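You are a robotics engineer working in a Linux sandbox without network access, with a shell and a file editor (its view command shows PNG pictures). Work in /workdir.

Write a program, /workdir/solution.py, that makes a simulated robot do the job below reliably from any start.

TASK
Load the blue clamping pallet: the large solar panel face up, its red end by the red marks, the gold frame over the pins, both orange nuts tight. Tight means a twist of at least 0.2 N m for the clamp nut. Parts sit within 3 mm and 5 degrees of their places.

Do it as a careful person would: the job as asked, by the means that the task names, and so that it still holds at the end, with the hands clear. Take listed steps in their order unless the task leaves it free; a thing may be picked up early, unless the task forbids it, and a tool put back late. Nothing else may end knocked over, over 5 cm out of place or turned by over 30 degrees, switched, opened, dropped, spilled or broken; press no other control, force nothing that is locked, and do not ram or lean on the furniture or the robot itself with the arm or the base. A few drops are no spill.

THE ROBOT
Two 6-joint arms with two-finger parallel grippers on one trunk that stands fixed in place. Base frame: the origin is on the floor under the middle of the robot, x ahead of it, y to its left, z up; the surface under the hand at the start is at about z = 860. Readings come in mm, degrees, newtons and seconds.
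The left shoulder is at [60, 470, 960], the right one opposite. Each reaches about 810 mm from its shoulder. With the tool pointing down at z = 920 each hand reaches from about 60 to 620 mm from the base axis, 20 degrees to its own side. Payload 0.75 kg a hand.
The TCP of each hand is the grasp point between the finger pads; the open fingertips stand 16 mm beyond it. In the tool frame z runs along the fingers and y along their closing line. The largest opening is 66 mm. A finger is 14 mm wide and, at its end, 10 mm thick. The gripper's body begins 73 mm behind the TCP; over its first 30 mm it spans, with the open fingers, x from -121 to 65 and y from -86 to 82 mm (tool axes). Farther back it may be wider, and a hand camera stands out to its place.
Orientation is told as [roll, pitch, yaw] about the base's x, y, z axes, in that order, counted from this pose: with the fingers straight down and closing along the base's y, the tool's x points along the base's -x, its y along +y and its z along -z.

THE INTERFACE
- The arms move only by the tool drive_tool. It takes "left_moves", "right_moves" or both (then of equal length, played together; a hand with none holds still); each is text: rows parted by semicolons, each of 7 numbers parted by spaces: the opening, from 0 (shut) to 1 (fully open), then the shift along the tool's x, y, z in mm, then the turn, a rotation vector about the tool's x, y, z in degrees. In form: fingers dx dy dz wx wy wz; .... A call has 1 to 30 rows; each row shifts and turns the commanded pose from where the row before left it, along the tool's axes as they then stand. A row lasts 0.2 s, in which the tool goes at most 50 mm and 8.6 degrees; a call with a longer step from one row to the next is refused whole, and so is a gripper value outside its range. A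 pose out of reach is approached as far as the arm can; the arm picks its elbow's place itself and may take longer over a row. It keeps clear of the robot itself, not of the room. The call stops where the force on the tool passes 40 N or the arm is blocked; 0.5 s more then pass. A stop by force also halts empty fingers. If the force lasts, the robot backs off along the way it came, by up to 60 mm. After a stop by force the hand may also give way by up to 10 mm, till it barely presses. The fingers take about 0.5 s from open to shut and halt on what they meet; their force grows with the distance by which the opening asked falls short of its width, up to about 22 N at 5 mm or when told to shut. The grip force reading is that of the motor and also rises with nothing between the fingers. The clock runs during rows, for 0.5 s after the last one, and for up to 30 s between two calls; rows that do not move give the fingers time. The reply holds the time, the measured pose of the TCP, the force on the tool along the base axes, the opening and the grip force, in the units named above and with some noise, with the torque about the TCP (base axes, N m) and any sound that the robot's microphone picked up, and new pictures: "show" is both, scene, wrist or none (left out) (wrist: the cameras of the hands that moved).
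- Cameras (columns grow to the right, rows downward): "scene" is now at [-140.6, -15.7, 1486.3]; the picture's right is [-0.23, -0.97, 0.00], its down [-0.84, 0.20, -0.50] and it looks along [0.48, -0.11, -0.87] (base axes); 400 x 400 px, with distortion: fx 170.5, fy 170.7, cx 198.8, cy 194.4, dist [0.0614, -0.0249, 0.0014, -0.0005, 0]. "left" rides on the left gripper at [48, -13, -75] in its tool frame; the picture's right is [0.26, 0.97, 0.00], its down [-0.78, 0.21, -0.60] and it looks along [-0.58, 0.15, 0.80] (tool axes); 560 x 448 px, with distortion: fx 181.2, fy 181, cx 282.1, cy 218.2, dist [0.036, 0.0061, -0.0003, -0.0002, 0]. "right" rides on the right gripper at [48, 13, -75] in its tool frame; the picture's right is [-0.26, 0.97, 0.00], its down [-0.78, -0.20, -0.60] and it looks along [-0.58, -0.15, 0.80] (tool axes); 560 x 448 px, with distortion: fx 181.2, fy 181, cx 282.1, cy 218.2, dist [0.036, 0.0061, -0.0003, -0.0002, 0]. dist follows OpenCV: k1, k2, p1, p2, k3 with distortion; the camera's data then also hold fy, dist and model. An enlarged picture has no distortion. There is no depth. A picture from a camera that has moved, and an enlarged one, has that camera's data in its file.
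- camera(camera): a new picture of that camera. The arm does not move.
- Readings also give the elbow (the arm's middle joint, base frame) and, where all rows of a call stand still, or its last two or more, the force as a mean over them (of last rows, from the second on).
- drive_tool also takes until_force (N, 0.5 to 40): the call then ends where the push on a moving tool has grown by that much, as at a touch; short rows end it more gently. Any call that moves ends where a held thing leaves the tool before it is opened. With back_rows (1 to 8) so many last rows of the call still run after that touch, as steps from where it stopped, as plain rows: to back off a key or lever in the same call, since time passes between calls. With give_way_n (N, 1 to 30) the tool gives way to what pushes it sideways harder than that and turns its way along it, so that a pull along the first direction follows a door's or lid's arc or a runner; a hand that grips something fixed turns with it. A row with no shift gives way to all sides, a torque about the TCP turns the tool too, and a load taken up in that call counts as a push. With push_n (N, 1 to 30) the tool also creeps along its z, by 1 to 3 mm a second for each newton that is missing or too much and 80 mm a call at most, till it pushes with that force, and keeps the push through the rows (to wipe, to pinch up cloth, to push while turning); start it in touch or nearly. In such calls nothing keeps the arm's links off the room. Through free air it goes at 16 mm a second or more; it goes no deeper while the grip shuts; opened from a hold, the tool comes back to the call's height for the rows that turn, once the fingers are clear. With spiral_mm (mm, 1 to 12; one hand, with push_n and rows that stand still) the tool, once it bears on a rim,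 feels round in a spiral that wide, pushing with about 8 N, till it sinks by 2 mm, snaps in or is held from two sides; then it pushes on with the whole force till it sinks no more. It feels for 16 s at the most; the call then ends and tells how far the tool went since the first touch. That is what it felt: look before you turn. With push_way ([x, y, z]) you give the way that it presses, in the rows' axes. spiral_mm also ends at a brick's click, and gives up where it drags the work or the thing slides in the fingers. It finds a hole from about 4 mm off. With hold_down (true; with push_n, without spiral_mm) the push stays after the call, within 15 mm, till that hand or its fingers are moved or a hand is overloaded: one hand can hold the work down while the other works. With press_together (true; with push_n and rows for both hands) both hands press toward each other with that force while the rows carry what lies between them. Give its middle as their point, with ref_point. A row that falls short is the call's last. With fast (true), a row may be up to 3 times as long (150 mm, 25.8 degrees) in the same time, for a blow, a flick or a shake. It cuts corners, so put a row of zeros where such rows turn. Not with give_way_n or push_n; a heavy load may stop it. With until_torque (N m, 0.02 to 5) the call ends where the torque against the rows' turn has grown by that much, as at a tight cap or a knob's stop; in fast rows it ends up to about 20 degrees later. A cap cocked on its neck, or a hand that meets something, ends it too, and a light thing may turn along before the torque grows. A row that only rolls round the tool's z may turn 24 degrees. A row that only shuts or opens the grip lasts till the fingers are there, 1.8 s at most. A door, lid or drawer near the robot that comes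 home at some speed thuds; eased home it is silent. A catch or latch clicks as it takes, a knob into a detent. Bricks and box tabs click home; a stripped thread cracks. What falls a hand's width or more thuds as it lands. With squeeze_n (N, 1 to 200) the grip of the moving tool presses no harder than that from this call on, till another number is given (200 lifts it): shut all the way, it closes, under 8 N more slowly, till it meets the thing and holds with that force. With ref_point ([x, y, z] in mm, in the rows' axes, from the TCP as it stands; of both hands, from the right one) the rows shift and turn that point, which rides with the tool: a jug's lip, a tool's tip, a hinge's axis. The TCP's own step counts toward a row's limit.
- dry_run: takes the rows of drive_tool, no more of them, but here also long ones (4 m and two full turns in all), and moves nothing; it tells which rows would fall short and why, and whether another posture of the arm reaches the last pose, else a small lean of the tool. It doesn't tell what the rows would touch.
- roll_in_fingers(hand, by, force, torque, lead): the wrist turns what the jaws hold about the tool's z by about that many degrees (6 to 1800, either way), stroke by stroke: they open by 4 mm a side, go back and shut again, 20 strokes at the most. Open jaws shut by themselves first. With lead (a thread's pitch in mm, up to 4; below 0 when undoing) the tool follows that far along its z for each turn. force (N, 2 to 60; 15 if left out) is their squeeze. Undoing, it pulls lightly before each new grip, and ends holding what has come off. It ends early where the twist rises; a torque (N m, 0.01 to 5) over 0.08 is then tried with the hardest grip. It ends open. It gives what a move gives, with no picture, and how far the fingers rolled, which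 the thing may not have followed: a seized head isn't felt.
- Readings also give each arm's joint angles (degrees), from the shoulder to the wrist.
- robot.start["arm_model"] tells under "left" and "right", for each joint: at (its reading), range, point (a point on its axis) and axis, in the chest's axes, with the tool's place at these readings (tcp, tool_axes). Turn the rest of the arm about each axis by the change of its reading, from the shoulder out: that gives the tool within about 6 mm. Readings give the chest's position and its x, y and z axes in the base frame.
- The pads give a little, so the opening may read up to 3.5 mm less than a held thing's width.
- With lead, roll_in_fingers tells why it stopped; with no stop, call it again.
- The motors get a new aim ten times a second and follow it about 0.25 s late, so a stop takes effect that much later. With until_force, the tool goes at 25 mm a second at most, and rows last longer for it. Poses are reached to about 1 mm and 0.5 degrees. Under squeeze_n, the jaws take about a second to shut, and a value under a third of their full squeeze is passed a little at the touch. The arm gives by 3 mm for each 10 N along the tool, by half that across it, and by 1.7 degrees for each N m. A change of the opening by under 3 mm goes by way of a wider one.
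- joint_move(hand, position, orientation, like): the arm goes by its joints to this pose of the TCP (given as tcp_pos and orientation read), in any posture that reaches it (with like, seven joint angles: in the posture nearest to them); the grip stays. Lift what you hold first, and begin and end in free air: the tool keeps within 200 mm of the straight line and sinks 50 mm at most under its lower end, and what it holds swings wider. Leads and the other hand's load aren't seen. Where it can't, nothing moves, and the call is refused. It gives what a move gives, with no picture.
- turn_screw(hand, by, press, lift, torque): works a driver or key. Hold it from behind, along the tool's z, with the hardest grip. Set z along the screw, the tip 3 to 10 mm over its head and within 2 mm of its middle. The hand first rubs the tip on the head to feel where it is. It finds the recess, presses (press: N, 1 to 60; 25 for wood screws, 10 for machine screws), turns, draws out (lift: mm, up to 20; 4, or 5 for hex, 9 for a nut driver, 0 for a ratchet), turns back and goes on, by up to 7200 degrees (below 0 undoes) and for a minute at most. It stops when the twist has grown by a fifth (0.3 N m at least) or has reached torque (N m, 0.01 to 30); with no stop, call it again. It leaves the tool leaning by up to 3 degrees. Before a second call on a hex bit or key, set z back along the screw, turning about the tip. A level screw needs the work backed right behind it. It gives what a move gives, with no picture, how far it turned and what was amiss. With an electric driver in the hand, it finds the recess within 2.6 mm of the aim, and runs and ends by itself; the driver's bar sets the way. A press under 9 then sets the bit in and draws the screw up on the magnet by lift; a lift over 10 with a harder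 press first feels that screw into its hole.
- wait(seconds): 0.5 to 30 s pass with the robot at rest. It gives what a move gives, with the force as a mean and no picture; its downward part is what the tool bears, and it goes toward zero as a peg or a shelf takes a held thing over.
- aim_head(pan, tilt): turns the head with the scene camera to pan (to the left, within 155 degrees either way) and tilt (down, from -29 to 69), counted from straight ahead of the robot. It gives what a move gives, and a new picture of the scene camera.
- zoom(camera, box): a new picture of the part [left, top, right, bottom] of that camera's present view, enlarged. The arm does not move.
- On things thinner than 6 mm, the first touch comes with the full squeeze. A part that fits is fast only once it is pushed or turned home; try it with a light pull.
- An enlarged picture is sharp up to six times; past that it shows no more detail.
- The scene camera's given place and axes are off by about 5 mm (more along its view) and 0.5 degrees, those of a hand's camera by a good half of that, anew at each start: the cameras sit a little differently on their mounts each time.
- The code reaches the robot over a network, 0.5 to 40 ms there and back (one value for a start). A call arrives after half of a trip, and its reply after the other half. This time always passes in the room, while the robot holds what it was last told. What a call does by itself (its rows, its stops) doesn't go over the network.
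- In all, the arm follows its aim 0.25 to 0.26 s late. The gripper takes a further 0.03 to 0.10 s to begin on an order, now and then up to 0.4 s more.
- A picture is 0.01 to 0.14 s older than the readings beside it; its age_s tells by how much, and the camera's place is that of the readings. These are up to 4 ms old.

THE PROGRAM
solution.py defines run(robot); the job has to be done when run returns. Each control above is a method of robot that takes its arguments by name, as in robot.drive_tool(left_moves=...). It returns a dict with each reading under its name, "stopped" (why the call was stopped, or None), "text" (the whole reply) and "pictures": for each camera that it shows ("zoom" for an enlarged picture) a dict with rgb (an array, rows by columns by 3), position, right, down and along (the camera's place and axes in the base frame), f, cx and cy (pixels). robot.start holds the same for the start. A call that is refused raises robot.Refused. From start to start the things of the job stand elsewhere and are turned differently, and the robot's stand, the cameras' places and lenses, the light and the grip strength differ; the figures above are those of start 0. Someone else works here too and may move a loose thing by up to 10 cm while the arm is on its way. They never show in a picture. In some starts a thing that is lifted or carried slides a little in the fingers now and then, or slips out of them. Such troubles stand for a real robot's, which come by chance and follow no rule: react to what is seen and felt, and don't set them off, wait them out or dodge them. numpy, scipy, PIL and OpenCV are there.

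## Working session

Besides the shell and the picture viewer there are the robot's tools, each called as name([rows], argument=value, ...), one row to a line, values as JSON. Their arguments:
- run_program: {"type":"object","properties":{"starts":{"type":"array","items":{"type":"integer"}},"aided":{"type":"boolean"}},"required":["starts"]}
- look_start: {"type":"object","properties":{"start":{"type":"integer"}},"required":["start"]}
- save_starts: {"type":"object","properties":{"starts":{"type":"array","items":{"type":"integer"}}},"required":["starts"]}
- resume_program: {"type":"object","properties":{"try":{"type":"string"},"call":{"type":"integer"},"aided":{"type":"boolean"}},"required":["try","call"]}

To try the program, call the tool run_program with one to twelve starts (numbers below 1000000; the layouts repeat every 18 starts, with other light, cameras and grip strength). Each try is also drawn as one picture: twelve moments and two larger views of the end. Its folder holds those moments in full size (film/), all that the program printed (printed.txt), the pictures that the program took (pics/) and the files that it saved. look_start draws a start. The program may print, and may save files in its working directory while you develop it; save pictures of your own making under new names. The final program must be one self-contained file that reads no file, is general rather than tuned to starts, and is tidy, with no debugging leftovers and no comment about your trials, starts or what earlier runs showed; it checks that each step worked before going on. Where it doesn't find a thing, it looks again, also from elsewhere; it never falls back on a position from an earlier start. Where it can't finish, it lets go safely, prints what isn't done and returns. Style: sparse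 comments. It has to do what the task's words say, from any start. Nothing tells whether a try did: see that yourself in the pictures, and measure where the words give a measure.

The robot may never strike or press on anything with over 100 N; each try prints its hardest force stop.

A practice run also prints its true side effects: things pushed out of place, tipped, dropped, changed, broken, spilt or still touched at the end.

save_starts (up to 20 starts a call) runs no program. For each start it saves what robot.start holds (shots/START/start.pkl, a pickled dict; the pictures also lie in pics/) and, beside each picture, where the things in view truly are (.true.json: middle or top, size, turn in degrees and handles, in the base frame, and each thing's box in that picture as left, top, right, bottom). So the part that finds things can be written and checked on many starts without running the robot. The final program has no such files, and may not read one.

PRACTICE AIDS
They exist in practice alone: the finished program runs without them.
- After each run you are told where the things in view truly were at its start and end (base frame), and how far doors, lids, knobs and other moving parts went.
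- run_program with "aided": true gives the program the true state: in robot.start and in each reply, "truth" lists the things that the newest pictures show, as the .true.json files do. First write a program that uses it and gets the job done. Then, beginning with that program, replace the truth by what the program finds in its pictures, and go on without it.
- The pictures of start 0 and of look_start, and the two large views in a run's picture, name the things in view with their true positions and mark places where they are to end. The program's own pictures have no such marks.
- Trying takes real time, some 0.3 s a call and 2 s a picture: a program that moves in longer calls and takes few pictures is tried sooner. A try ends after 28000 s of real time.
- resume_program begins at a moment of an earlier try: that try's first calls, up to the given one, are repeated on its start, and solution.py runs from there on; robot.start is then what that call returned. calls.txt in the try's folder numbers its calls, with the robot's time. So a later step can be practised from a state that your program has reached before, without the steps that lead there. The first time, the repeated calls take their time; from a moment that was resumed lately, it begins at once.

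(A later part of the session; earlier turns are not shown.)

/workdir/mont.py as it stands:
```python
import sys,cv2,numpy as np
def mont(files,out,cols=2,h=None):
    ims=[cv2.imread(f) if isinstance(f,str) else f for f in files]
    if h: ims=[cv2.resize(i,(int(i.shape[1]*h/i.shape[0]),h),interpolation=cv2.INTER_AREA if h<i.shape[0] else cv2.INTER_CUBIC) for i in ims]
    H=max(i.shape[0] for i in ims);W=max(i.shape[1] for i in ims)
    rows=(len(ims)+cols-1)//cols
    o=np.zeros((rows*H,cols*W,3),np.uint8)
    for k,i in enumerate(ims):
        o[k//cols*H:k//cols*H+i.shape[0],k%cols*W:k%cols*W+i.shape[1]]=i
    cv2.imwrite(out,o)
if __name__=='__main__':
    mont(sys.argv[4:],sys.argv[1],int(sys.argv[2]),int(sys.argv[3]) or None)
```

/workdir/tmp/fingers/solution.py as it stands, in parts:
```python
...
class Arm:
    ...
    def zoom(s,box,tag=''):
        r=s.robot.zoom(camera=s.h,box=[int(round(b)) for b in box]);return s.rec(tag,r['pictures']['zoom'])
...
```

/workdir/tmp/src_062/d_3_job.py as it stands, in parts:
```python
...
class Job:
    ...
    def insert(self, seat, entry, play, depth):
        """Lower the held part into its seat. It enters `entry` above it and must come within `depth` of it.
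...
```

View /workdir/tmp/a.png

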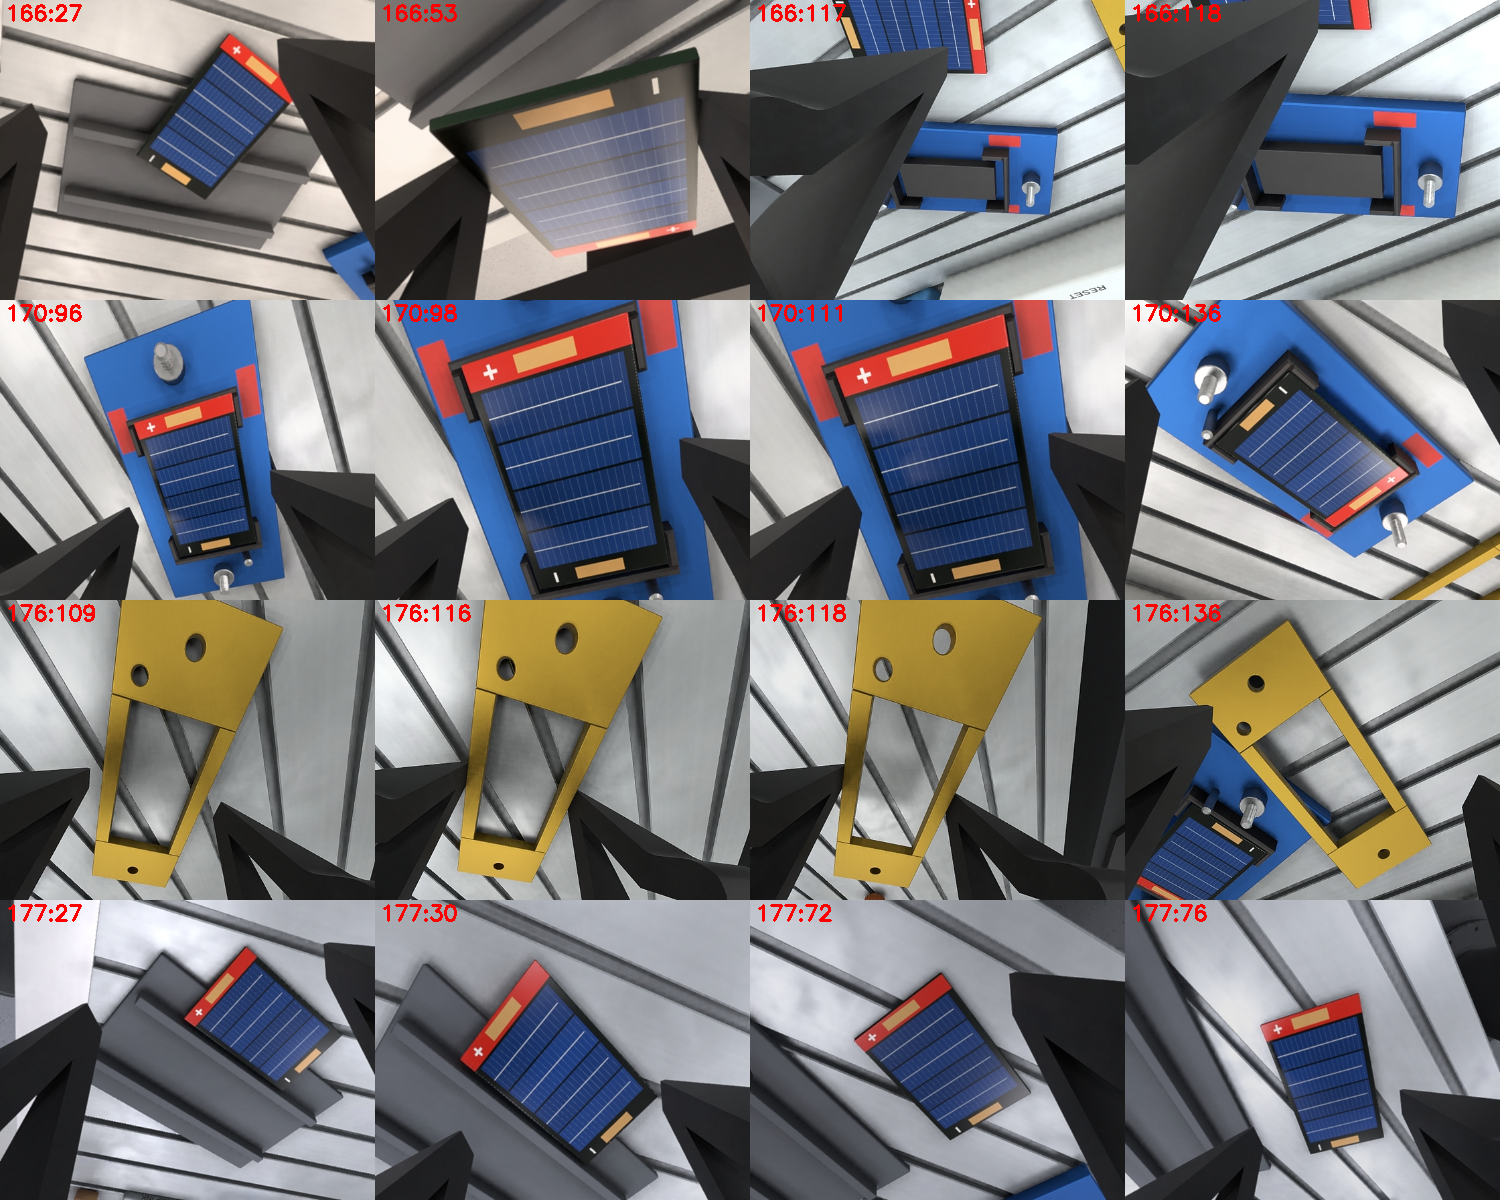

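```bash
cd /workdir && python3 - <<'E'
import cv2,glob,sys
sys.path.insert(0,'/workdir')
from mont import mont
def near(s,lo,hi):
    fs=[(int(f.split('/')[-1].split('_')[0]),f) for f in glob.glob('/workdir/runs/062_start%d/pics/*zoom.png'%s)]
    return [f for n,f in sorted(fs) if lo<=n<=hi]
ims=[]
for s,ns in ((166,(43,51,53,110)),(166,(381,391,393,401)),(166,(405,408,410,418)),(170,(85,89,94,96)),(170,(139,142,146,155))):
    for n in ns:
        f=near(s,n,n)[0];im=cv2.resize(cv2.imread(f),(375,300));cv2.putText(im,'%d:%d'%(s,n),(5,20),0,.7,(0,0,255),2);ims.append(im)
mont(ims,'/workdir/tmp/a.png',4)
E
sed -n 44,95p runs/062_start166/calls.txt | tr '\n' ';'; echo; sed -n 76,110p runs/062_start170/calls.txt | tr '\n' ';'
```

```text
44 53.9 s zoom;45 55.8 s drive_tool;46 55.9 s zoom;47 61.9 s drive_tool;48 62.8 s drive_tool;49 63.7 s drive_tool;50 64.7 s drive_tool;51 65.4 s drive_tool;52 66.1 s drive_tool;53 66.8 s drive_tool;54 67.6 s drive_tool;55 68.3 s drive_tool;56 69.0 s drive_tool;57 69.8 s drive_tool;58 70.5 s drive_tool;59 71.2 s drive_tool;60 72.0 s drive_tool;61 72.7 s drive_tool;62 73.5 s drive_tool;63 74.2 s drive_tool;64 74.9 s drive_tool;65 75.6 s drive_tool;66 76.4 s drive_tool;67 77.1 s drive_tool;68 77.8 s drive_tool;69 78.6 s drive_tool;70 79.3 s drive_tool;71 80.0 s drive_tool;72 80.8 s drive_tool;73 81.5 s drive_tool;74 82.2 s drive_tool;75 83.0 s drive_tool;76 83.7 s drive_tool;77 84.4 s drive_tool;78 85.2 s drive_tool;79 85.9 s drive_tool;80 86.6 s drive_tool;81 87.3 s drive_tool;82 88.1 s drive_tool;83 88.8 s drive_tool;84 89.5 s drive_tool;85 90.3 s drive_tool;86 91.2 s drive_tool;87 92.5 s drive_tool;88 94.1 s drive_tool;89 95.2 s drive_tool;90 96.5 s drive_tool;91 97.3 s drive_tool;92 102.5 s drive_tool;93 103.5 s aim_head;94 103.5 s zoom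;95 103.6 s zoom;
76 88.1 s zoom;77 89.8 s drive_tool;78 91.1 s drive_tool;79 92.4 s drive_tool;80 92.4 s zoom;81 94.3 s drive_tool;82 94.3 s zoom;83 95.8 s drive_tool;84 95.8 s zoom;85 96.8 s drive_tool;86 97.7 s drive_tool;87 98.5 s drive_tool;88 99.2 s drive_tool;89 99.9 s drive_tool;90 100.6 s drive_tool;91 101.3 s drive_tool;92 102.1 s drive_tool;93 102.8 s drive_tool;94 103.5 s drive_tool;95 103.5 s zoom;96 104.7 s drive_tool;97 105.4 s drive_tool;98 106.1 s drive_tool;99 107.0 s drive_tool;100 107.8 s drive_tool;101 108.5 s drive_tool;102 109.2 s drive_tool;103 110.8 s drive_tool;104 111.5 s drive_tool;105 112.8 s drive_tool;106 114.1 s drive_tool;107 119.1 s drive_tool;108 120.1 s aim_head;109 120.1 s zoom;110 120.1 s zoom;
```

View /workdir/tmp/a.png

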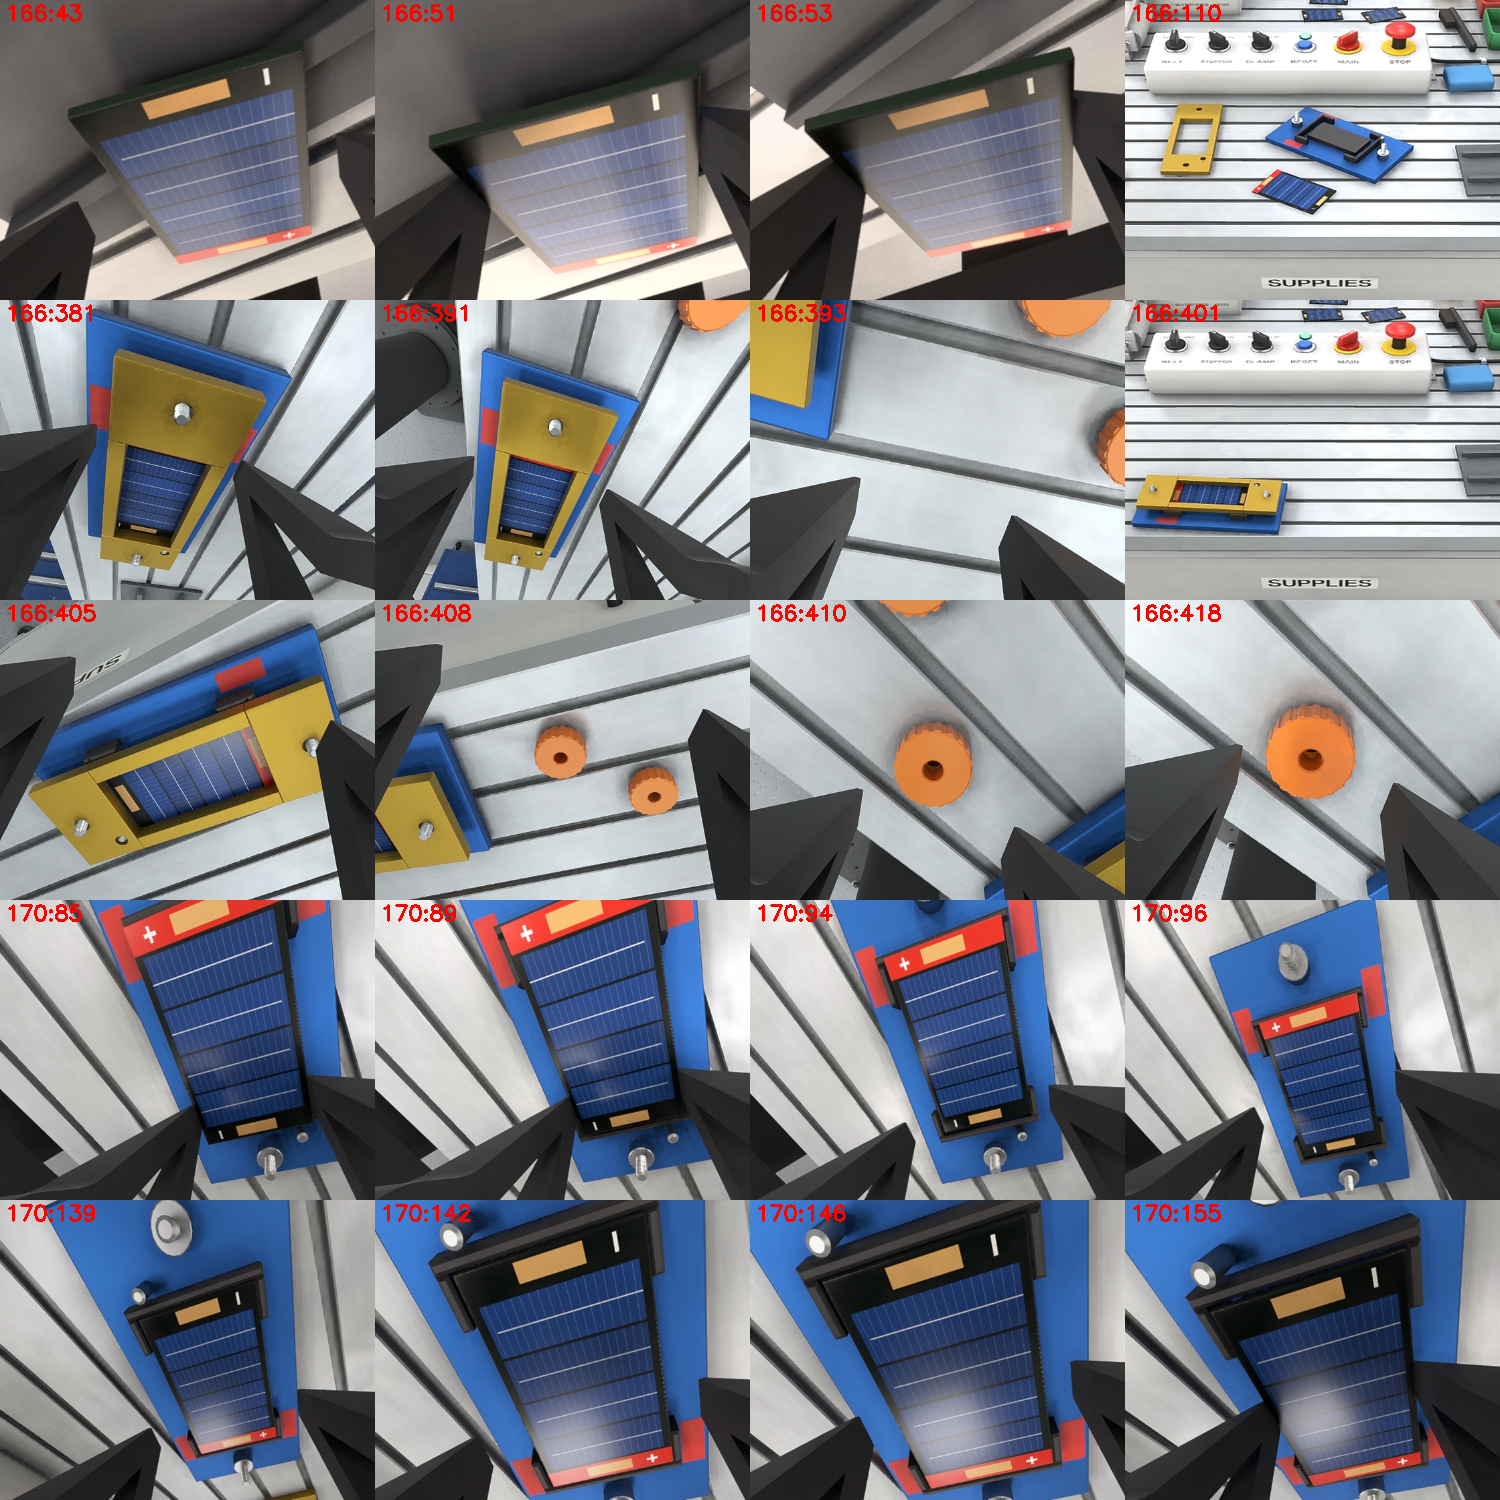

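run_program(starts=[178,179,180,181,182,183,184,185,186,187,188,189])

```text
start 178: the program ran to its end; ended at 725 s after 659 calls; force stops 0; side effects: none; picture: runs/063_start178/film.png
truly, at the start (base frame, mm): clamping pallet middle [376.0, 121.0, 878.0], turned -148.0 degrees; large solar panel middle [400.0, -38.0, 869.0], turned -92.0 degrees; clamp frame middle [351.0, 278.0, 864.0], turned 160.0 degrees; clamp nut middle [372.0, 414.0, 867.0], turned 83.0 degrees; clamp nut middle [475.0, 316.0, 867.0], turned -120.0 degrees; rubber stamp middle [555.0, -212.0, 890.0], turned -2.0 degrees; belt switch middle [575.0, 305.0, 924.0], turned to 50.0 degrees (shut 0.0, open 100.0); stopper switch middle [575.0, 250.0, 924.0], turned to 0.0 degrees (shut 0.0, open 90.0); ink pad middle [553.0, -150.0, 865.0], turned -90.0 degrees; clamp switch middle [575.0, 195.0, 924.0], turned to 0.0 degrees (shut 0.0, open 90.0); ribbed parts board middle [363.0, -96.0, 867.0], turned -59.0 degrees; pass bin middle [680.0, -165.0, 877.0], turned -90.0 degrees
truly, at the end (base frame, mm): clamping pallet middle [363.0, 121.0, 878.0], turned -165.0 degrees; large solar panel middle [363.0, 121.0, 879.0], turned -164.0 degrees; clamp frame middle [363.0, 121.0, 885.0], turned -165.0 degrees; clamp nut middle [421.0, 137.0, 896.0], turned -174.0 degrees; clamp nut middle [304.0, 105.0, 896.0], turned 27.0 degrees; belt switch middle [575.0, 305.0, 924.0], turned to 50.0 degrees (shut 0.0, open 100.0); stopper switch middle [575.0, 250.0, 924.0], turned to 0.0 degrees (shut 0.0, open 90.0); rubber stamp middle [555.0, -212.0, 890.0], turned -2.0 degrees; clamp switch middle [575.0, 195.0, 924.0], turned to 0.0 degrees (shut 0.0, open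 90.0); ribbed parts board middle [363.0, -96.0, 867.0], turned -59.0 degrees; ink pad middle [553.0, -150.0, 865.0], turned -90.0 degrees
truly, parts that move: belt switch turns from 0 (shut) to 100 (open) degrees: 50 at the start, 50 to 50 on the way, 50 at the end; stopper switch turns from 0 (shut) to 90 (open) degrees: 0 at the start, 0 to 0 on the way, 0 at the end; clamp switch turns from 0 (shut) to 90 (open) degrees: 0 at the start, 0 to 0 on the way, 0 at the end; reset button slides from 0 (shut) to 4 (open) mm: -0 at the start, -0 to -0 on the way, -0 at the end; emergency stop button slides from 0 (shut) to 8 (open) mm: 0 at the start, 0 to 0 on the way, 0 at the end; main switch turns from 0 (shut) to 90 (open) degrees: 90 at the start, 90 to 90 on the way, 90 at the end; test button slides from 0 (shut) to 4 (open) mm: -0 at the start, -0 to -0 on the way, -0 at the end
The pallet is loaded and both nuts are tight.

start 179: the program ran to its end; ended at 847 s after 731 calls; force stops 0; side effects: none; picture: runs/063_start179/film.png
truly, at the start (base frame, mm): clamping pallet middle [426.0, 0.0, 878.0], turned -89.0 degrees; large solar panel middle [510.0, -144.0, 861.0], turned 102.0 degrees; clamp frame middle [411.0, 193.0, 864.0], turned -93.0 degrees; clamp nut middle [398.0, 346.0, 867.0], turned 97.0 degrees; clamp nut middle [480.0, 262.0, 867.0], turned 179.0 degrees; ribbed parts board middle [410.0, -210.0, 867.0], turned -90.0 degrees; belt switch middle [625.0, 205.0, 924.0], turned to 50.0 degrees (shut 0.0, open 100.0); stopper switch middle [625.0, 150.0, 924.0], turned to 0.0 degrees (shut 0.0, open 90.0); clamp switch middle [625.0, 95.0, 924.0], turned to 0.0 degrees (shut 0.0, open 90.0); emergency stop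 button middle [625.0, -80.0, 939.0], slid to 0.0 (shut 0.0, open 8.0); main switch middle [625.0, -15.0, 923.0], turned to 90.0 degrees (shut 0.0, open 90.0); reset button middle [625.0, 40.0, 917.0], slid to -0.0 (shut 0.0, open 4.0); wiping sponge middle [600.0, -172.0, 871.0]; ink pad middle [603.0, -250.0, 865.0], turned -90.0 degrees
truly, at the end (base frame, mm): clamping pallet middle [425.0, 7.0, 878.0], turned -93.0 degrees; large solar panel middle [425.0, 7.0, 879.0], turned -92.0 degrees; clamp frame middle [425.0, 7.0, 885.0], turned -92.0 degrees; clamp nut middle [428.0, 68.0, 896.0], turned 160.0 degrees; clamp nut middle [422.0, -54.0, 896.0], turned 39.0 degrees; ribbed parts board middle [410.0, -210.0, 867.0], turned -90.0 degrees; rubber stamp middle [605.0, -312.0, 890.0], turned -2.0 degrees; ink pad middle [603.0, -250.0, 865.0], turned -90.0 degrees; belt switch middle [625.0, 205.0, 924.0], turned to 50.0 degrees (shut 0.0, open 100.0)
truly, parts that move: belt switch turns from 0 (shut) to 100 (open) degrees: 50 at the start, 50 to 50 on the way, 50 at the end; stopper switch turns from 0 (shut) to 90 (open) degrees: 0 at the start, 0 to 0 on the way, 0 at the end; clamp switch turns from 0 (shut) to 90 (open) degrees: 0 at the start, 0 to 0 on the way, 0 at the end; emergency stop button slides from 0 (shut) to 8 (open) mm: 0 at the start, 0 to 0 on the way, 0 at the end; main switch turns from 0 (shut) to 90 (open) degrees: 90 at the start, 90 to 90 on the way, 90 at the end; reset button slides from 0 (shut) to 4 (open) mm: -0 at the start, -0 to -0 on the way, -0 at the end; supplies cupboard door turns from 0 (shut) to 110 (open) degrees: 0 at the start, 0 to 0 on the way, 0 at the end; test button slides from 0 (shut) to 4 (open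) mm: -0 at the start, -0 to -0 on the way, -0 at the end
The pallet is loaded and both nuts are tight.

start 180: the program ran to its end; ended at 782 s after 723 calls; force stops 0; side effects: none; picture: runs/063_start180/film.png
truly, at the start (base frame, mm): clamping pallet middle [358.0, -75.0, 878.0], turned 7.0 degrees; large solar panel middle [311.0, -206.0, 875.0], turned -82.0 degrees; clamp frame middle [420.0, 52.0, 864.0], turned -8.0 degrees; clamp nut middle [450.0, 145.0, 867.0], turned 6.0 degrees; clamp nut middle [434.0, 195.0, 867.0], turned -55.0 degrees; ribbed parts board middle [337.0, -259.0, 867.0], turned -92.0 degrees; emergency stop button middle [575.0, -130.0, 939.0], slid to 0.0 (shut 0.0, open 8.0); main switch middle [575.0, -65.0, 923.0], turned to 90.0 degrees (shut 0.0, open 90.0); reset button middle [575.0, -10.0, 917.0], slid to -0.0 (shut 0.0, open 4.0); stopper switch middle [575.0, 100.0, 924.0], turned to 0.0 degrees (shut 0.0, open 90.0); belt switch middle [575.0, 155.0, 924.0], turned to 50.0 degrees (shut 0.0, open 100.0); clamp switch middle [575.0, 45.0, 924.0], turned to 0.0 degrees (shut 0.0, open 90.0); wiping sponge middle [550.0, -222.0, 871.0]; ink pad middle [553.0, -300.0, 865.0], turned -90.0 degrees; rubber stamp middle [555.0, -362.0, 890.0], turned -2.0 degrees
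truly, at the end (base frame, mm): clamping pallet middle [362.0, -71.0, 878.0], turned 7.0 degrees; large solar panel middle [362.0, -70.0, 879.0], turned 7.0 degrees; clamp frame middle [362.0, -70.0, 885.0], turned 7.0 degrees; clamp nut middle [422.0, -63.0, 896.0], turned -108.0 degrees; clamp nut middle [301.0, -78.0, 896.0], turned -31.0 degrees; ribbed parts board middle [339.0, -259.0, 867.0], turned -93.0 degrees; rubber stamp middle [555.0, -362.0, 890.0], turned -2.0 degrees; ink pad middle [553.0, -300.0, 865.0], turned -90.0 degrees; wiping sponge middle [550.0, -222.0, 871.0]; belt switch middle [575.0, 155.0, 924.0], turned to 50.0 degrees (shut 0.0, open 100.0); emergency stop button middle [575.0, -130.0, 939.0], slid to 0.0 (shut 0.0, open 8.0); pass bin middle [680.0, -315.0, 877.0], turned -90.0 degrees
truly, parts that move: emergency stop button slides from 0 (shut) to 8 (open) mm: 0 at the start, 0 to 0 on the way, 0 at the end; main switch turns from 0 (shut) to 90 (open) degrees: 90 at the start, 90 to 90 on the way, 90 at the end; reset button slides from 0 (shut) to 4 (open) mm: -0 at the start, -0 to -0 on the way, -0 at the end; stopper switch turns from 0 (shut) to 90 (open) degrees: 0 at the start, 0 to 0 on the way, 0 at the end; belt switch turns from 0 (shut) to 100 (open) degrees: 50 at the start, 50 to 50 on the way, 50 at the end; clamp switch turns from 0 (shut) to 90 (open) degrees: 0 at the start, 0 to 0 on the way, 0 at the end; supplies cupboard door turns from 0 (shut) to 110 (open) degrees: 0 at the start, 0 to 0 on the way, 0 at the end; test button slides from 0 (shut) to 4 (open) mm: -0 at the start, -0 to -0 on the way, -0 at the end
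The pallet is loaded and both nuts are tight.

start 181: the program ran to its end; ended at 936 s after 852 calls; force stops 0; side effects: none; picture: runs/063_start181/film.png
truly, at the start (base frame, mm): clamping pallet middle [426.0, 39.0, 878.0], turned -78.0 degrees; large solar panel middle [403.0, -198.0, 872.0], turned 76.0 degrees; clamp frame middle [551.0, 50.0, 864.0], turned 79.0 degrees; clamp nut middle [447.0, 208.0, 867.0], turned -37.0 degrees; clamp nut middle [573.0, 273.0, 867.0], turned -64.0 degrees; ribbed parts board middle [453.0, -185.0, 867.0], turned -116.0 degrees; stopper switch middle [675.0, 200.0, 924.0], turned to 0.0 degrees (shut 0.0, open 90.0); belt switch middle [675.0, 255.0, 924.0], turned to 50.0 degrees (shut 0.0, open 100.0); clamp switch middle [675.0, 145.0, 924.0], turned to 0.0 degrees (shut 0.0, open 90.0); reset button middle [675.0, 90.0, 917.0], slid to -0.0 (shut 0.0, open 4.0); main switch middle [675.0, 35.0, 923.0], turned to 90.0 degrees (shut 0.0, open 90.0); wiping sponge middle [650.0, -122.0, 871.0]; emergency stop button middle [675.0, -30.0, 939.0], slid to 0.0 (shut 0.0, open 8.0); ink pad middle [653.0, -200.0, 865.0], turned -90.0 degrees
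truly, at the end (base frame, mm): clamping pallet middle [423.0, 35.0, 878.0], turned -85.0 degrees; large solar panel middle [423.0, 35.0, 879.0], turned -84.0 degrees; clamp frame middle [423.0, 36.0, 885.0], turned -85.0 degrees; clamp nut middle [429.0, -25.0, 896.0], turned 29.0 degrees; clamp nut middle [417.0, 96.0, 896.0], turned -28.0 degrees; ribbed parts board middle [453.0, -185.0, 867.0], turned -116.0 degrees; rubber stamp middle [655.0, -262.0, 890.0], turned -2.0 degrees; belt switch middle [675.0, 255.0, 924.0], turned to 50.0 degrees (shut 0.0, open 100.0)
truly, parts that move: stopper switch turns from 0 (shut) to 90 (open) degrees: 0 at the start, 0 to 0 on the way, 0 at the end; belt switch turns from 0 (shut) to 100 (open) degrees: 50 at the start, 50 to 50 on the way, 50 at the end; clamp switch turns from 0 (shut) to 90 (open) degrees: 0 at the start, 0 to 0 on the way, 0 at the end; reset button slides from 0 (shut) to 4 (open) mm: -0 at the start, -0 to -0 on the way, -0 at the end; main switch turns from 0 (shut) to 90 (open) degrees: 90 at the start, 90 to 90 on the way, 90 at the end; emergency stop button slides from 0 (shut) to 8 (open) mm: 0 at the start, 0 to 0 on the way, 0 at the end; test button slides from 0 (shut) to 4 (open) mm: -0 at the start, -0 to -0 on the way, -0 at the end; supplies cupboard door turns from 0 (shut) to 110 (open) degrees: 0 at the start, 0 to 0 on the way, 0 at the end
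The pallet is loaded and both nuts are tight.

start 182: the program ran to its end; ended at 842 s after 745 calls; force stops 0; side effects: none; picture: runs/063_start182/film.png
truly, at the start (base frame, mm): clamping pallet middle [501.0, 54.0, 878.0], turned 81.0 degrees; large solar panel middle [494.0, -188.0, 864.0], turned 20.0 degrees; clamp frame middle [350.0, 107.0, 864.0], turned 71.0 degrees; clamp nut middle [343.0, 241.0, 867.0], turned 117.0 degrees; clamp nut middle [410.0, 249.0, 867.0], turned -102.0 degrees; ribbed parts board middle [407.0, -215.0, 867.0], turned -83.0 degrees; belt switch middle [625.0, 255.0, 924.0], turned to 50.0 degrees (shut 0.0, open 100.0); stopper switch middle [625.0, 200.0, 924.0], turned to 0.0 degrees (shut 0.0, open 90.0); emergency stop button middle [625.0, -30.0, 939.0], slid to 0.0 (shut 0.0, open 8.0); clamp switch middle [625.0, 145.0, 924.0], turned to 0.0 degrees (shut 0.0, open 90.0); wiping sponge middle [600.0, -122.0, 871.0]; main switch middle [625.0, 35.0, 923.0], turned to 90.0 degrees (shut 0.0, open 90.0); reset button middle [625.0, 90.0, 917.0], slid to -0.0 (shut 0.0, open 4.0); ink pad middle [603.0, -200.0, 865.0], turned -90.0 degrees; rubber stamp middle [605.0, -262.0, 890.0], turned -2.0 degrees
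truly, at the end (base frame, mm): clamping pallet middle [498.0, 69.0, 878.0], turned 95.0 degrees; large solar panel middle [498.0, 68.0, 879.0], turned 95.0 degrees; clamp frame middle [498.0, 68.0, 885.0], turned 95.0 degrees; clamp nut middle [504.0, 8.0, 896.0], turned 149.0 degrees; clamp nut middle [493.0, 130.0, 896.0], turned -63.0 degrees; ribbed parts board middle [407.0, -215.0, 867.0], turned -83.0 degrees; rubber stamp middle [605.0, -262.0, 890.0], turned -2.0 degrees; belt switch middle [625.0, 255.0, 924.0], turned to 50.0 degrees (shut 0.0, open 100.0); stopper switch middle [625.0, 200.0, 924.0], turned to 0.0 degrees (shut 0.0, open 90.0); ink pad middle [603.0, -200.0, 865.0], turned -90.0 degrees
truly, parts that move: belt switch turns from 0 (shut) to 100 (open) degrees: 50 at the start, 50 to 50 on the way, 50 at the end; stopper switch turns from 0 (shut) to 90 (open) degrees: 0 at the start, 0 to 0 on the way, 0 at the end; emergency stop button slides from 0 (shut) to 8 (open) mm: 0 at the start, 0 to 0 on the way, 0 at the end; clamp switch turns from 0 (shut) to 90 (open) degrees: 0 at the start, 0 to 0 on the way, 0 at the end; main switch turns from 0 (shut) to 90 (open) degrees: 90 at the start, 90 to 90 on the way, 90 at the end; reset button slides from 0 (shut) to 4 (open) mm: -0 at the start, -0 to -0 on the way, -0 at the end; supplies cupboard door turns from 0 (shut) to 110 (open) degrees: 0 at the start, 0 to 0 on the way, 0 at the end; test button slides from 0 (shut) to 4 (open) mm: -0 at the start, -0 to -0 on the way, -0 at the end
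The pallet is loaded and both nuts are tight.

start 183: the program ran to its end; ended at 892 s after 828 calls; force stops 0; side effects: none; picture: runs/063_start183/film.png
truly, at the start (base frame, mm): clamping pallet middle [373.0, -69.0, 878.0], turned 17.0 degrees; large solar panel middle [308.0, -323.0, 875.0], turned 61.0 degrees; clamp frame middle [411.0, 69.0, 864.0], turned -11.0 degrees; clamp nut middle [395.0, 197.0, 867.0], turned 176.0 degrees; clamp nut middle [461.0, 155.0, 867.0], turned -3.0 degrees; ribbed parts board middle [331.0, -283.0, 867.0], turned -92.0 degrees; emergency stop button middle [575.0, -130.0, 939.0], slid to 0.0 (shut 0.0, open 8.0); main switch middle [575.0, -65.0, 923.0], turned to 90.0 degrees (shut 0.0, open 90.0); wiping sponge middle [550.0, -222.0, 871.0]; belt switch middle [575.0, 155.0, 924.0], turned to 50.0 degrees (shut 0.0, open 100.0); stopper switch middle [575.0, 100.0, 924.0], turned to 0.0 degrees (shut 0.0, open 90.0); clamp switch middle [575.0, 45.0, 924.0], turned to 0.0 degrees (shut 0.0, open 90.0); ink pad middle [553.0, -300.0, 865.0], turned -90.0 degrees; rubber stamp middle [555.0, -362.0, 890.0], turned -2.0 degrees
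truly, at the end (base frame, mm): clamping pallet middle [378.0, -68.0, 878.0], turned 19.0 degrees; large solar panel middle [377.0, -68.0, 879.0], turned 19.0 degrees; clamp frame middle [377.0, -68.0, 885.0], turned 19.0 degrees; clamp nut middle [320.0, -88.0, 896.0], turned 68.0 degrees; clamp nut middle [435.0, -48.0, 896.0], turned -170.0 degrees; ribbed parts board middle [329.0, -280.0, 867.0], turned -93.0 degrees; rubber stamp middle [555.0, -362.0, 890.0], turned -2.0 degrees; ink pad middle [553.0, -300.0, 865.0], turned -90.0 degrees; wiping sponge middle [550.0, -222.0, 871.0]; belt switch middle [575.0, 155.0, 924.0], turned to 50.0 degrees (shut 0.0, open 100.0); emergency stop button middle [575.0, -130.0, 939.0], slid to 0.0 (shut 0.0, open 8.0); pass bin middle [680.0, -315.0, 877.0], turned -90.0 degrees
truly, parts that move: emergency stop button slides from 0 (shut) to 8 (open) mm: 0 at the start, 0 to 0 on the way, 0 at the end; main switch turns from 0 (shut) to 90 (open) degrees: 90 at the start, 90 to 90 on the way, 90 at the end; belt switch turns from 0 (shut) to 100 (open) degrees: 50 at the start, 50 to 50 on the way, 50 at the end; stopper switch turns from 0 (shut) to 90 (open) degrees: 0 at the start, 0 to 0 on the way, 0 at the end; clamp switch turns from 0 (shut) to 90 (open) degrees: 0 at the start, 0 to 0 on the way, 0 at the end; supplies cupboard door turns from 0 (shut) to 110 (open) degrees: 0 at the start, 0 to 0 on the way, 0 at the end; test button slides from 0 (shut) to 4 (open) mm: -0 at the start, -0 to -0 on the way, -0 at the end; reset button slides from 0 (shut) to 4 (open) mm: -0 at the start, -0 to -0 on the way, -0 at the end
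The pallet is loaded and both nuts are tight.

start 184: the program ran to its end; ended at 797 s after 697 calls; force stops 0; side effects: none; picture: runs/063_start184/film.png
truly, at the start (base frame, mm): clamping pallet middle [552.0, -3.0, 878.0], turned -124.0 degrees; large solar panel middle [457.0, -212.0, 871.0], turned -21.0 degrees; clamp frame middle [565.0, 171.0, 864.0], turned 179.0 degrees; clamp nut middle [489.0, 254.0, 867.0], turned 125.0 degrees; clamp nut middle [423.0, 270.0, 867.0], turned -144.0 degrees; ribbed parts board middle [504.0, -215.0, 867.0], turned -88.0 degrees
truly, at the end (base frame, mm): clamping pallet middle [550.0, 4.0, 878.0], turned -130.0 degrees; large solar panel middle [551.0, 5.0, 879.0], turned -130.0 degrees; clamp frame middle [550.0, 4.0, 885.0], turned -130.0 degrees; clamp nut middle [511.0, -42.0, 896.0], turned 150.0 degrees; clamp nut middle [589.0, 51.0, 896.0], turned -149.0 degrees; ribbed parts board middle [501.0, -219.0, 867.0], turned -88.0 degrees
truly, parts that move: belt switch turns from 0 (shut) to 100 (open) degrees: 50 at the start, 50 to 50 on the way, 50 at the end; stopper switch turns from 0 (shut) to 90 (open) degrees: 0 at the start, 0 to 0 on the way, 0 at the end; emergency stop button slides from 0 (shut) to 8 (open) mm: 0 at the start, 0 to 0 on the way, 0 at the end; main switch turns from 0 (shut) to 90 (open) degrees: 90 at the start, 90 to 90 on the way, 90 at the end; reset button slides from 0 (shut) to 4 (open) mm: -0 at the start, -0 to -0 on the way, -0 at the end; clamp switch turns from 0 (shut) to 90 (open) degrees: 0 at the start, 0 to 0 on the way, 0 at the end; supplies cupboard door turns from 0 (shut) to 110 (open) degrees: 0 at the start, 0 to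 0 on the way, 0 at the end; test button slides from 0 (shut) to 4 (open) mm: -0 at the start, -0 to -0 on the way, -0 at the end
The pallet is loaded and both nuts are tight.

start 185: the program ran to its end; ended at 836 s after 771 calls; force stops 0; side effects: none; picture: runs/063_start185/film.png
truly, at the start (base frame, mm): clamping pallet middle [332.0, 39.0, 878.0], turned -114.0 degrees; large solar panel middle [338.0, -197.0, 869.0], turned 114.0 degrees; clamp frame middle [425.0, 211.0, 864.0], turned 174.0 degrees; clamp nut middle [287.0, 230.0, 867.0], turned 169.0 degrees; clamp nut middle [333.0, 290.0, 867.0], turned 87.0 degrees; belt switch middle [575.0, 255.0, 924.0], turned to 50.0 degrees (shut 0.0, open 100.0); stopper switch middle [575.0, 200.0, 924.0], turned to 0.0 degrees (shut 0.0, open 90.0); ribbed parts board middle [393.0, -202.0, 867.0], turned -78.0 degrees; clamp switch middle [575.0, 145.0, 924.0], turned to 0.0 degrees (shut 0.0, open 90.0); emergency stop button middle [575.0, -30.0, 939.0], slid to 0.0 (shut 0.0, open 8.0); reset button middle [575.0, 90.0, 917.0], slid to -0.0 (shut 0.0, open 4.0); main switch middle [575.0, 35.0, 923.0], turned to 90.0 degrees (shut 0.0, open 90.0); wiping sponge middle [550.0, -122.0, 871.0]; ink pad middle [553.0, -200.0, 865.0], turned -90.0 degrees; rubber stamp middle [555.0, -262.0, 890.0], turned -2.0 degrees; test button middle [771.0, 215.0, 905.0], slid to -0.0 (shut 0.0, open 4.0)
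truly, at the end (base frame, mm): clamping pallet middle [335.0, 39.0, 878.0], turned -122.0 degrees; large solar panel middle [335.0, 39.0, 879.0], turned -122.0 degrees; clamp frame middle [335.0, 38.0, 885.0], turned -122.0 degrees; clamp nut middle [302.0, -13.0, 896.0], turned -70.0 degrees; clamp nut middle [367.0, 90.0, 896.0], turned 52.0 degrees; ribbed parts board middle [396.0, -201.0, 867.0], turned -78.0 degrees; rubber stamp middle [555.0, -262.0, 890.0], turned -2.0 degrees; belt switch middle [575.0, 255.0, 924.0], turned to 50.0 degrees (shut 0.0, open 100.0); stopper switch middle [575.0, 200.0, 924.0], turned to 0.0 degrees (shut 0.0, open 90.0); ink pad middle [553.0, -200.0, 865.0], turned -90.0 degrees; clamp switch middle [575.0, 145.0, 924.0], turned to 0.0 degrees (shut 0.0, open 90.0)
truly, parts that move: belt switch turns from 0 (shut) to 100 (open) degrees: 50 at the start, 50 to 50 on the way, 50 at the end; stopper switch turns from 0 (shut) to 90 (open) degrees: 0 at the start, 0 to 0 on the way, 0 at the end; clamp switch turns from 0 (shut) to 90 (open) degrees: 0 at the start, 0 to 0 on the way, 0 at the end; emergency stop button slides from 0 (shut) to 8 (open) mm: 0 at the start, 0 to 0 on the way, 0 at the end; reset button slides from 0 (shut) to 4 (open) mm: -0 at the start, -0 to -0 on the way, -0 at the end; main switch turns from 0 (shut) to 90 (open) degrees: 90 at the start, 90 to 90 on the way, 90 at the end; test button slides from 0 (shut) to 4 (open) mm: -0 at the start, -0 to -0 on the way, -0 at the end; supplies cupboard door turns from 0 (shut) to 110 (open) degrees: 0 at the start, 0 to 0 on the way, 0 at the end
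The pallet is loaded and both nuts are tight.

start 186: the program ran to its end; ended at 794 s after 702 calls; force stops 0; side effects: none; picture: runs/063_start186/film.png
truly, at the start (base frame, mm): clamping pallet middle [336.0, 29.0, 878.0], turned 105.0 degrees; large solar panel middle [383.0, -160.0, 875.0], turned 35.0 degrees; clamp frame middle [446.0, 162.0, 864.0], turned 88.0 degrees; clamp nut middle [382.0, 231.0, 867.0], turned 74.0 degrees; clamp nut middle [288.0, 258.0, 867.0], turned 15.0 degrees; ribbed parts board middle [362.0, -202.0, 867.0], turned -101.0 degrees; emergency stop button middle [575.0, -80.0, 939.0], slid to 0.0 (shut 0.0, open 8.0); main switch middle [575.0, -15.0, 923.0], turned to 90.0 degrees (shut 0.0, open 90.0); reset button middle [575.0, 40.0, 917.0], slid to -0.0 (shut 0.0, open 4.0); wiping sponge middle [550.0, -172.0, 871.0]; belt switch middle [575.0, 205.0, 924.0], turned to 50.0 degrees (shut 0.0, open 100.0); clamp switch middle [575.0, 95.0, 924.0], turned to 0.0 degrees (shut 0.0, open 90.0); stopper switch middle [575.0, 150.0, 924.0], turned to 0.0 degrees (shut 0.0, open 90.0); ink pad middle [553.0, -250.0, 865.0], turned -90.0 degrees; rubber stamp middle [555.0, -312.0, 890.0], turned -2.0 degrees
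truly, at the end (base frame, mm): clamping pallet middle [326.0, 34.0, 878.0], turned 101.0 degrees; large solar panel middle [326.0, 34.0, 879.0], turned 101.0 degrees; clamp frame middle [326.0, 34.0, 885.0], turned 101.0 degrees; clamp nut middle [337.0, -26.0, 896.0], turned -91.0 degrees; clamp nut middle [315.0, 94.0, 896.0], turned 115.0 degrees; ribbed parts board middle [361.0, -197.0, 867.0], turned -101.0 degrees; rubber stamp middle [555.0, -312.0, 890.0], turned -2.0 degrees; ink pad middle [553.0, -250.0, 865.0], turned -90.0 degrees; belt switch middle [575.0, 205.0, 924.0], turned to 50.0 degrees (shut 0.0, open 100.0); stopper switch middle [575.0, 150.0, 924.0], turned to 0.0 degrees (shut 0.0, open 90.0); wiping sponge middle [550.0, -172.0, 871.0]
truly, parts that move: emergency stop button slides from 0 (shut) to 8 (open) mm: 0 at the start, 0 to 0 on the way, 0 at the end; main switch turns from 0 (shut) to 90 (open) degrees: 90 at the start, 90 to 90 on the way, 90 at the end; reset button slides from 0 (shut) to 4 (open) mm: -0 at the start, -0 to -0 on the way, -0 at the end; belt switch turns from 0 (shut) to 100 (open) degrees: 50 at the start, 50 to 50 on the way, 50 at the end; clamp switch turns from 0 (shut) to 90 (open) degrees: 0 at the start, 0 to 0 on the way, 0 at the end; stopper switch turns from 0 (shut) to 90 (open) degrees: 0 at the start, 0 to 0 on the way, 0 at the end; test button slides from 0 (shut) to 4 (open) mm: -0 at the start, -0 to -0 on the way, -0 at the end; supplies cupboard door turns from 0 (shut) to 110 (open) degrees: 0 at the start, 0 to 0 on the way, 0 at the end
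The pallet is loaded and both nuts are tight.

start 187: the program ran to its end; ended at 744 s after 684 calls; force stops 0; side effects: none; picture: runs/063_start187/film.png
truly, at the start (base frame, mm): clamping pallet middle [323.0, -24.0, 878.0], turned -77.0 degrees; large solar panel middle [471.0, -213.0, 861.0], turned -93.0 degrees; clamp frame middle [399.0, 165.0, 864.0], turned -12.0 degrees; clamp nut middle [346.0, 281.0, 867.0], turned 21.0 degrees; clamp nut middle [409.0, 273.0, 867.0], turned 26.0 degrees; ribbed parts board middle [360.0, -210.0, 867.0], turned -90.0 degrees; emergency stop button middle [575.0, -80.0, 939.0], slid to 0.0 (shut 0.0, open 8.0); main switch middle [575.0, -15.0, 923.0], turned to 90.0 degrees (shut 0.0, open 90.0); reset button middle [575.0, 40.0, 917.0], slid to -0.0 (shut 0.0, open 4.0); clamp switch middle [575.0, 95.0, 924.0], turned to 0.0 degrees (shut 0.0, open 90.0); wiping sponge middle [550.0, -172.0, 871.0]; belt switch middle [575.0, 205.0, 924.0], turned to 50.0 degrees (shut 0.0, open 100.0); stopper switch middle [575.0, 150.0, 924.0], turned to 0.0 degrees (shut 0.0, open 90.0); ink pad middle [553.0, -250.0, 865.0], turned -90.0 degrees; rubber stamp middle [555.0, -312.0, 890.0], turned -2.0 degrees
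truly, at the end (base frame, mm): clamping pallet middle [332.0, -16.0, 878.0], turned -71.0 degrees; large solar panel middle [331.0, -16.0, 879.0], turned -71.0 degrees; clamp frame middle [332.0, -16.0, 885.0], turned -71.0 degrees; clamp nut middle [352.0, -73.0, 896.0], turned -177.0 degrees; clamp nut middle [312.0, 42.0, 896.0], turned 34.0 degrees; ribbed parts board middle [360.0, -210.0, 867.0], turned -90.0 degrees; rubber stamp middle [555.0, -312.0, 890.0], turned -2.0 degrees; ink pad middle [553.0, -250.0, 865.0], turned -90.0 degrees; belt switch middle [575.0, 205.0, 924.0], turned to 50.0 degrees (shut 0.0, open 100.0); wiping sponge middle [550.0, -172.0, 871.0]; stopper switch middle [575.0, 150.0, 924.0], turned to 0.0 degrees (shut 0.0, open 90.0)
truly, parts that move: emergency stop button slides from 0 (shut) to 8 (open) mm: 0 at the start, 0 to 0 on the way, 0 at the end; main switch turns from 0 (shut) to 90 (open) degrees: 90 at the start, 90 to 90 on the way, 90 at the end; reset button slides from 0 (shut) to 4 (open) mm: -0 at the start, -0 to -0 on the way, -0 at the end; clamp switch turns from 0 (shut) to 90 (open) degrees: 0 at the start, 0 to 0 on the way, 0 at the end; belt switch turns from 0 (shut) to 100 (open) degrees: 50 at the start, 50 to 50 on the way, 50 at the end; stopper switch turns from 0 (shut) to 90 (open) degrees: 0 at the start, 0 to 0 on the way, 0 at the end; test button slides from 0 (shut) to 4 (open) mm: -0 at the start, -0 to -0 on the way, -0 at the end; supplies cupboard door turns from 0 (shut) to 110 (open) degrees: 0 at the start, 0 to 0 on the way, 0 at the end
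The pallet is loaded and both nuts are tight.

start 188: the program ran to its end; ended at 944 s after 860 calls; force stops 0; side effects: none; picture: runs/063_start188/film.png
truly, at the start (base frame, mm): clamping pallet middle [471.0, -78.0, 878.0], turned -103.0 degrees; large solar panel middle [449.0, -280.0, 869.0], turned 99.0 degrees; clamp frame middle [508.0, 84.0, 864.0], turned -9.0 degrees; clamp nut middle [445.0, 210.0, 867.0], turned 85.0 degrees; clamp nut middle [551.0, 226.0, 867.0], turned -142.0 degrees; ribbed parts board middle [512.0, -289.0, 867.0], turned -67.0 degrees; belt switch middle [675.0, 155.0, 924.0], turned to 50.0 degrees (shut 0.0, open 100.0); stopper switch middle [675.0, 100.0, 924.0], turned to 0.0 degrees (shut 0.0, open 90.0); clamp switch middle [675.0, 45.0, 924.0], turned to 0.0 degrees (shut 0.0, open 90.0); emergency stop button middle [675.0, -130.0, 939.0], slid to 0.0 (shut 0.0, open 8.0); main switch middle [675.0, -65.0, 923.0], turned to 90.0 degrees (shut 0.0, open 90.0); reset button middle [675.0, -10.0, 917.0], slid to -0.0 (shut 0.0, open 4.0); wiping sponge middle [650.0, -222.0, 871.0]
truly, at the end (base frame, mm): clamping pallet middle [470.0, -74.0, 878.0], turned -106.0 degrees; large solar panel middle [470.0, -75.0, 879.0], turned -105.0 degrees; clamp frame middle [470.0, -74.0, 885.0], turned -106.0 degrees; clamp nut middle [454.0, -133.0, 896.0], turned 144.0 degrees; clamp nut middle [487.0, -16.0, 896.0], turned -91.0 degrees; ribbed parts board middle [513.0, -289.0, 867.0], turned -67.0 degrees; rubber stamp middle [655.0, -362.0, 890.0], turned -2.0 degrees; ink pad middle [653.0, -300.0, 865.0], turned -90.0 degrees
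truly, parts that move: belt switch turns from 0 (shut) to 100 (open) degrees: 50 at the start, 50 to 50 on the way, 50 at the end; stopper switch turns from 0 (shut) to 90 (open) degrees: 0 at the start, 0 to 0 on the way, 0 at the end; clamp switch turns from 0 (shut) to 90 (open) degrees: 0 at the start, 0 to 0 on the way, 0 at the end; emergency stop button slides from 0 (shut) to 8 (open) mm: 0 at the start, 0 to 0 on the way, 0 at the end; main switch turns from 0 (shut) to 90 (open) degrees: 90 at the start, 90 to 90 on the way, 90 at the end; reset button slides from 0 (shut) to 4 (open) mm: -0 at the start, -0 to -0 on the way, -0 at the end; supplies cupboard door turns from 0 (shut) to 110 (open) degrees: 0 at the start, 0 to 0 on the way, 0 at the end; test button slides from 0 (shut) to 4 (open) mm: -0 at the start, -0 to -0 on the way, -0 at the end
The pallet is loaded and both nuts are tight.

start 189: the program ran to its end; ended at 779 s after 686 calls; force stops 0; side effects: none; picture: runs/063_start189/film.png
truly, at the start (base frame, mm): clamping pallet middle [474.0, 65.0, 878.0], turned 15.0 degrees; large solar panel middle [428.0, -95.0, 871.0], turned -149.0 degrees; clamp frame middle [478.0, 246.0, 864.0], turned 16.0 degrees; clamp nut middle [399.0, 375.0, 867.0], turned -143.0 degrees; clamp nut middle [494.0, 444.0, 867.0], turned 171.0 degrees; belt switch middle [675.0, 305.0, 924.0], turned to 50.0 degrees (shut 0.0, open 100.0); stopper switch middle [675.0, 250.0, 924.0], turned to 0.0 degrees (shut 0.0, open 90.0); clamp switch middle [675.0, 195.0, 924.0], turned to 0.0 degrees (shut 0.0, open 90.0); reset button middle [675.0, 140.0, 917.0], slid to -0.0 (shut 0.0, open 4.0); rubber stamp middle [655.0,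 -212.0, 890.0], turned -2.0 degrees; ribbed parts board middle [492.0, -122.0, 867.0], turned -71.0 degrees; main switch middle [675.0, 85.0, 923.0], turned to 90.0 degrees (shut 0.0, open 90.0); ink pad middle [653.0, -150.0, 865.0], turned -90.0 degrees
truly, at the end (base frame, mm): clamping pallet middle [467.0, 65.0, 878.0], turned 14.0 degrees; large solar panel middle [467.0, 65.0, 879.0], turned 15.0 degrees; clamp frame middle [466.0, 65.0, 885.0], turned 15.0 degrees; clamp nut middle [526.0, 80.0, 896.0], turned 6.0 degrees; clamp nut middle [408.0, 50.0, 896.0], turned -87.0 degrees; belt switch middle [675.0, 305.0, 924.0], turned to 50.0 degrees (shut 0.0, open 100.0); ribbed parts board middle [492.0, -122.0, 867.0], turned -71.0 degrees; stopper switch middle [675.0, 250.0, 924.0], turned to 0.0 degrees (shut 0.0, open 90.0)
truly, parts that move: belt switch turns from 0 (shut) to 100 (open) degrees: 50 at the start, 50 to 50 on the way, 50 at the end; stopper switch turns from 0 (shut) to 90 (open) degrees: 0 at the start, 0 to 0 on the way, 0 at the end; clamp switch turns from 0 (shut) to 90 (open) degrees: 0 at the start, 0 to 0 on the way, 0 at the end; reset button slides from 0 (shut) to 4 (open) mm: -0 at the start, -0 to -0 on the way, -0 at the end; main switch turns from 0 (shut) to 90 (open) degrees: 90 at the start, 90 to 90 on the way, 90 at the end; emergency stop button slides from 0 (shut) to 8 (open) mm: 0 at the start, 0 to 0 on the way, 0 at the end; test button slides from 0 (shut) to 4 (open) mm: -0 at the start, -0 to -0 on the way, -0 at the end; supplies cupboard door turns from 0 (shut) to 110 (open) degrees: 0 at the start, 0 to 0 on the way, 0 at the end
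The pallet is loaded and both nuts are tight.
```

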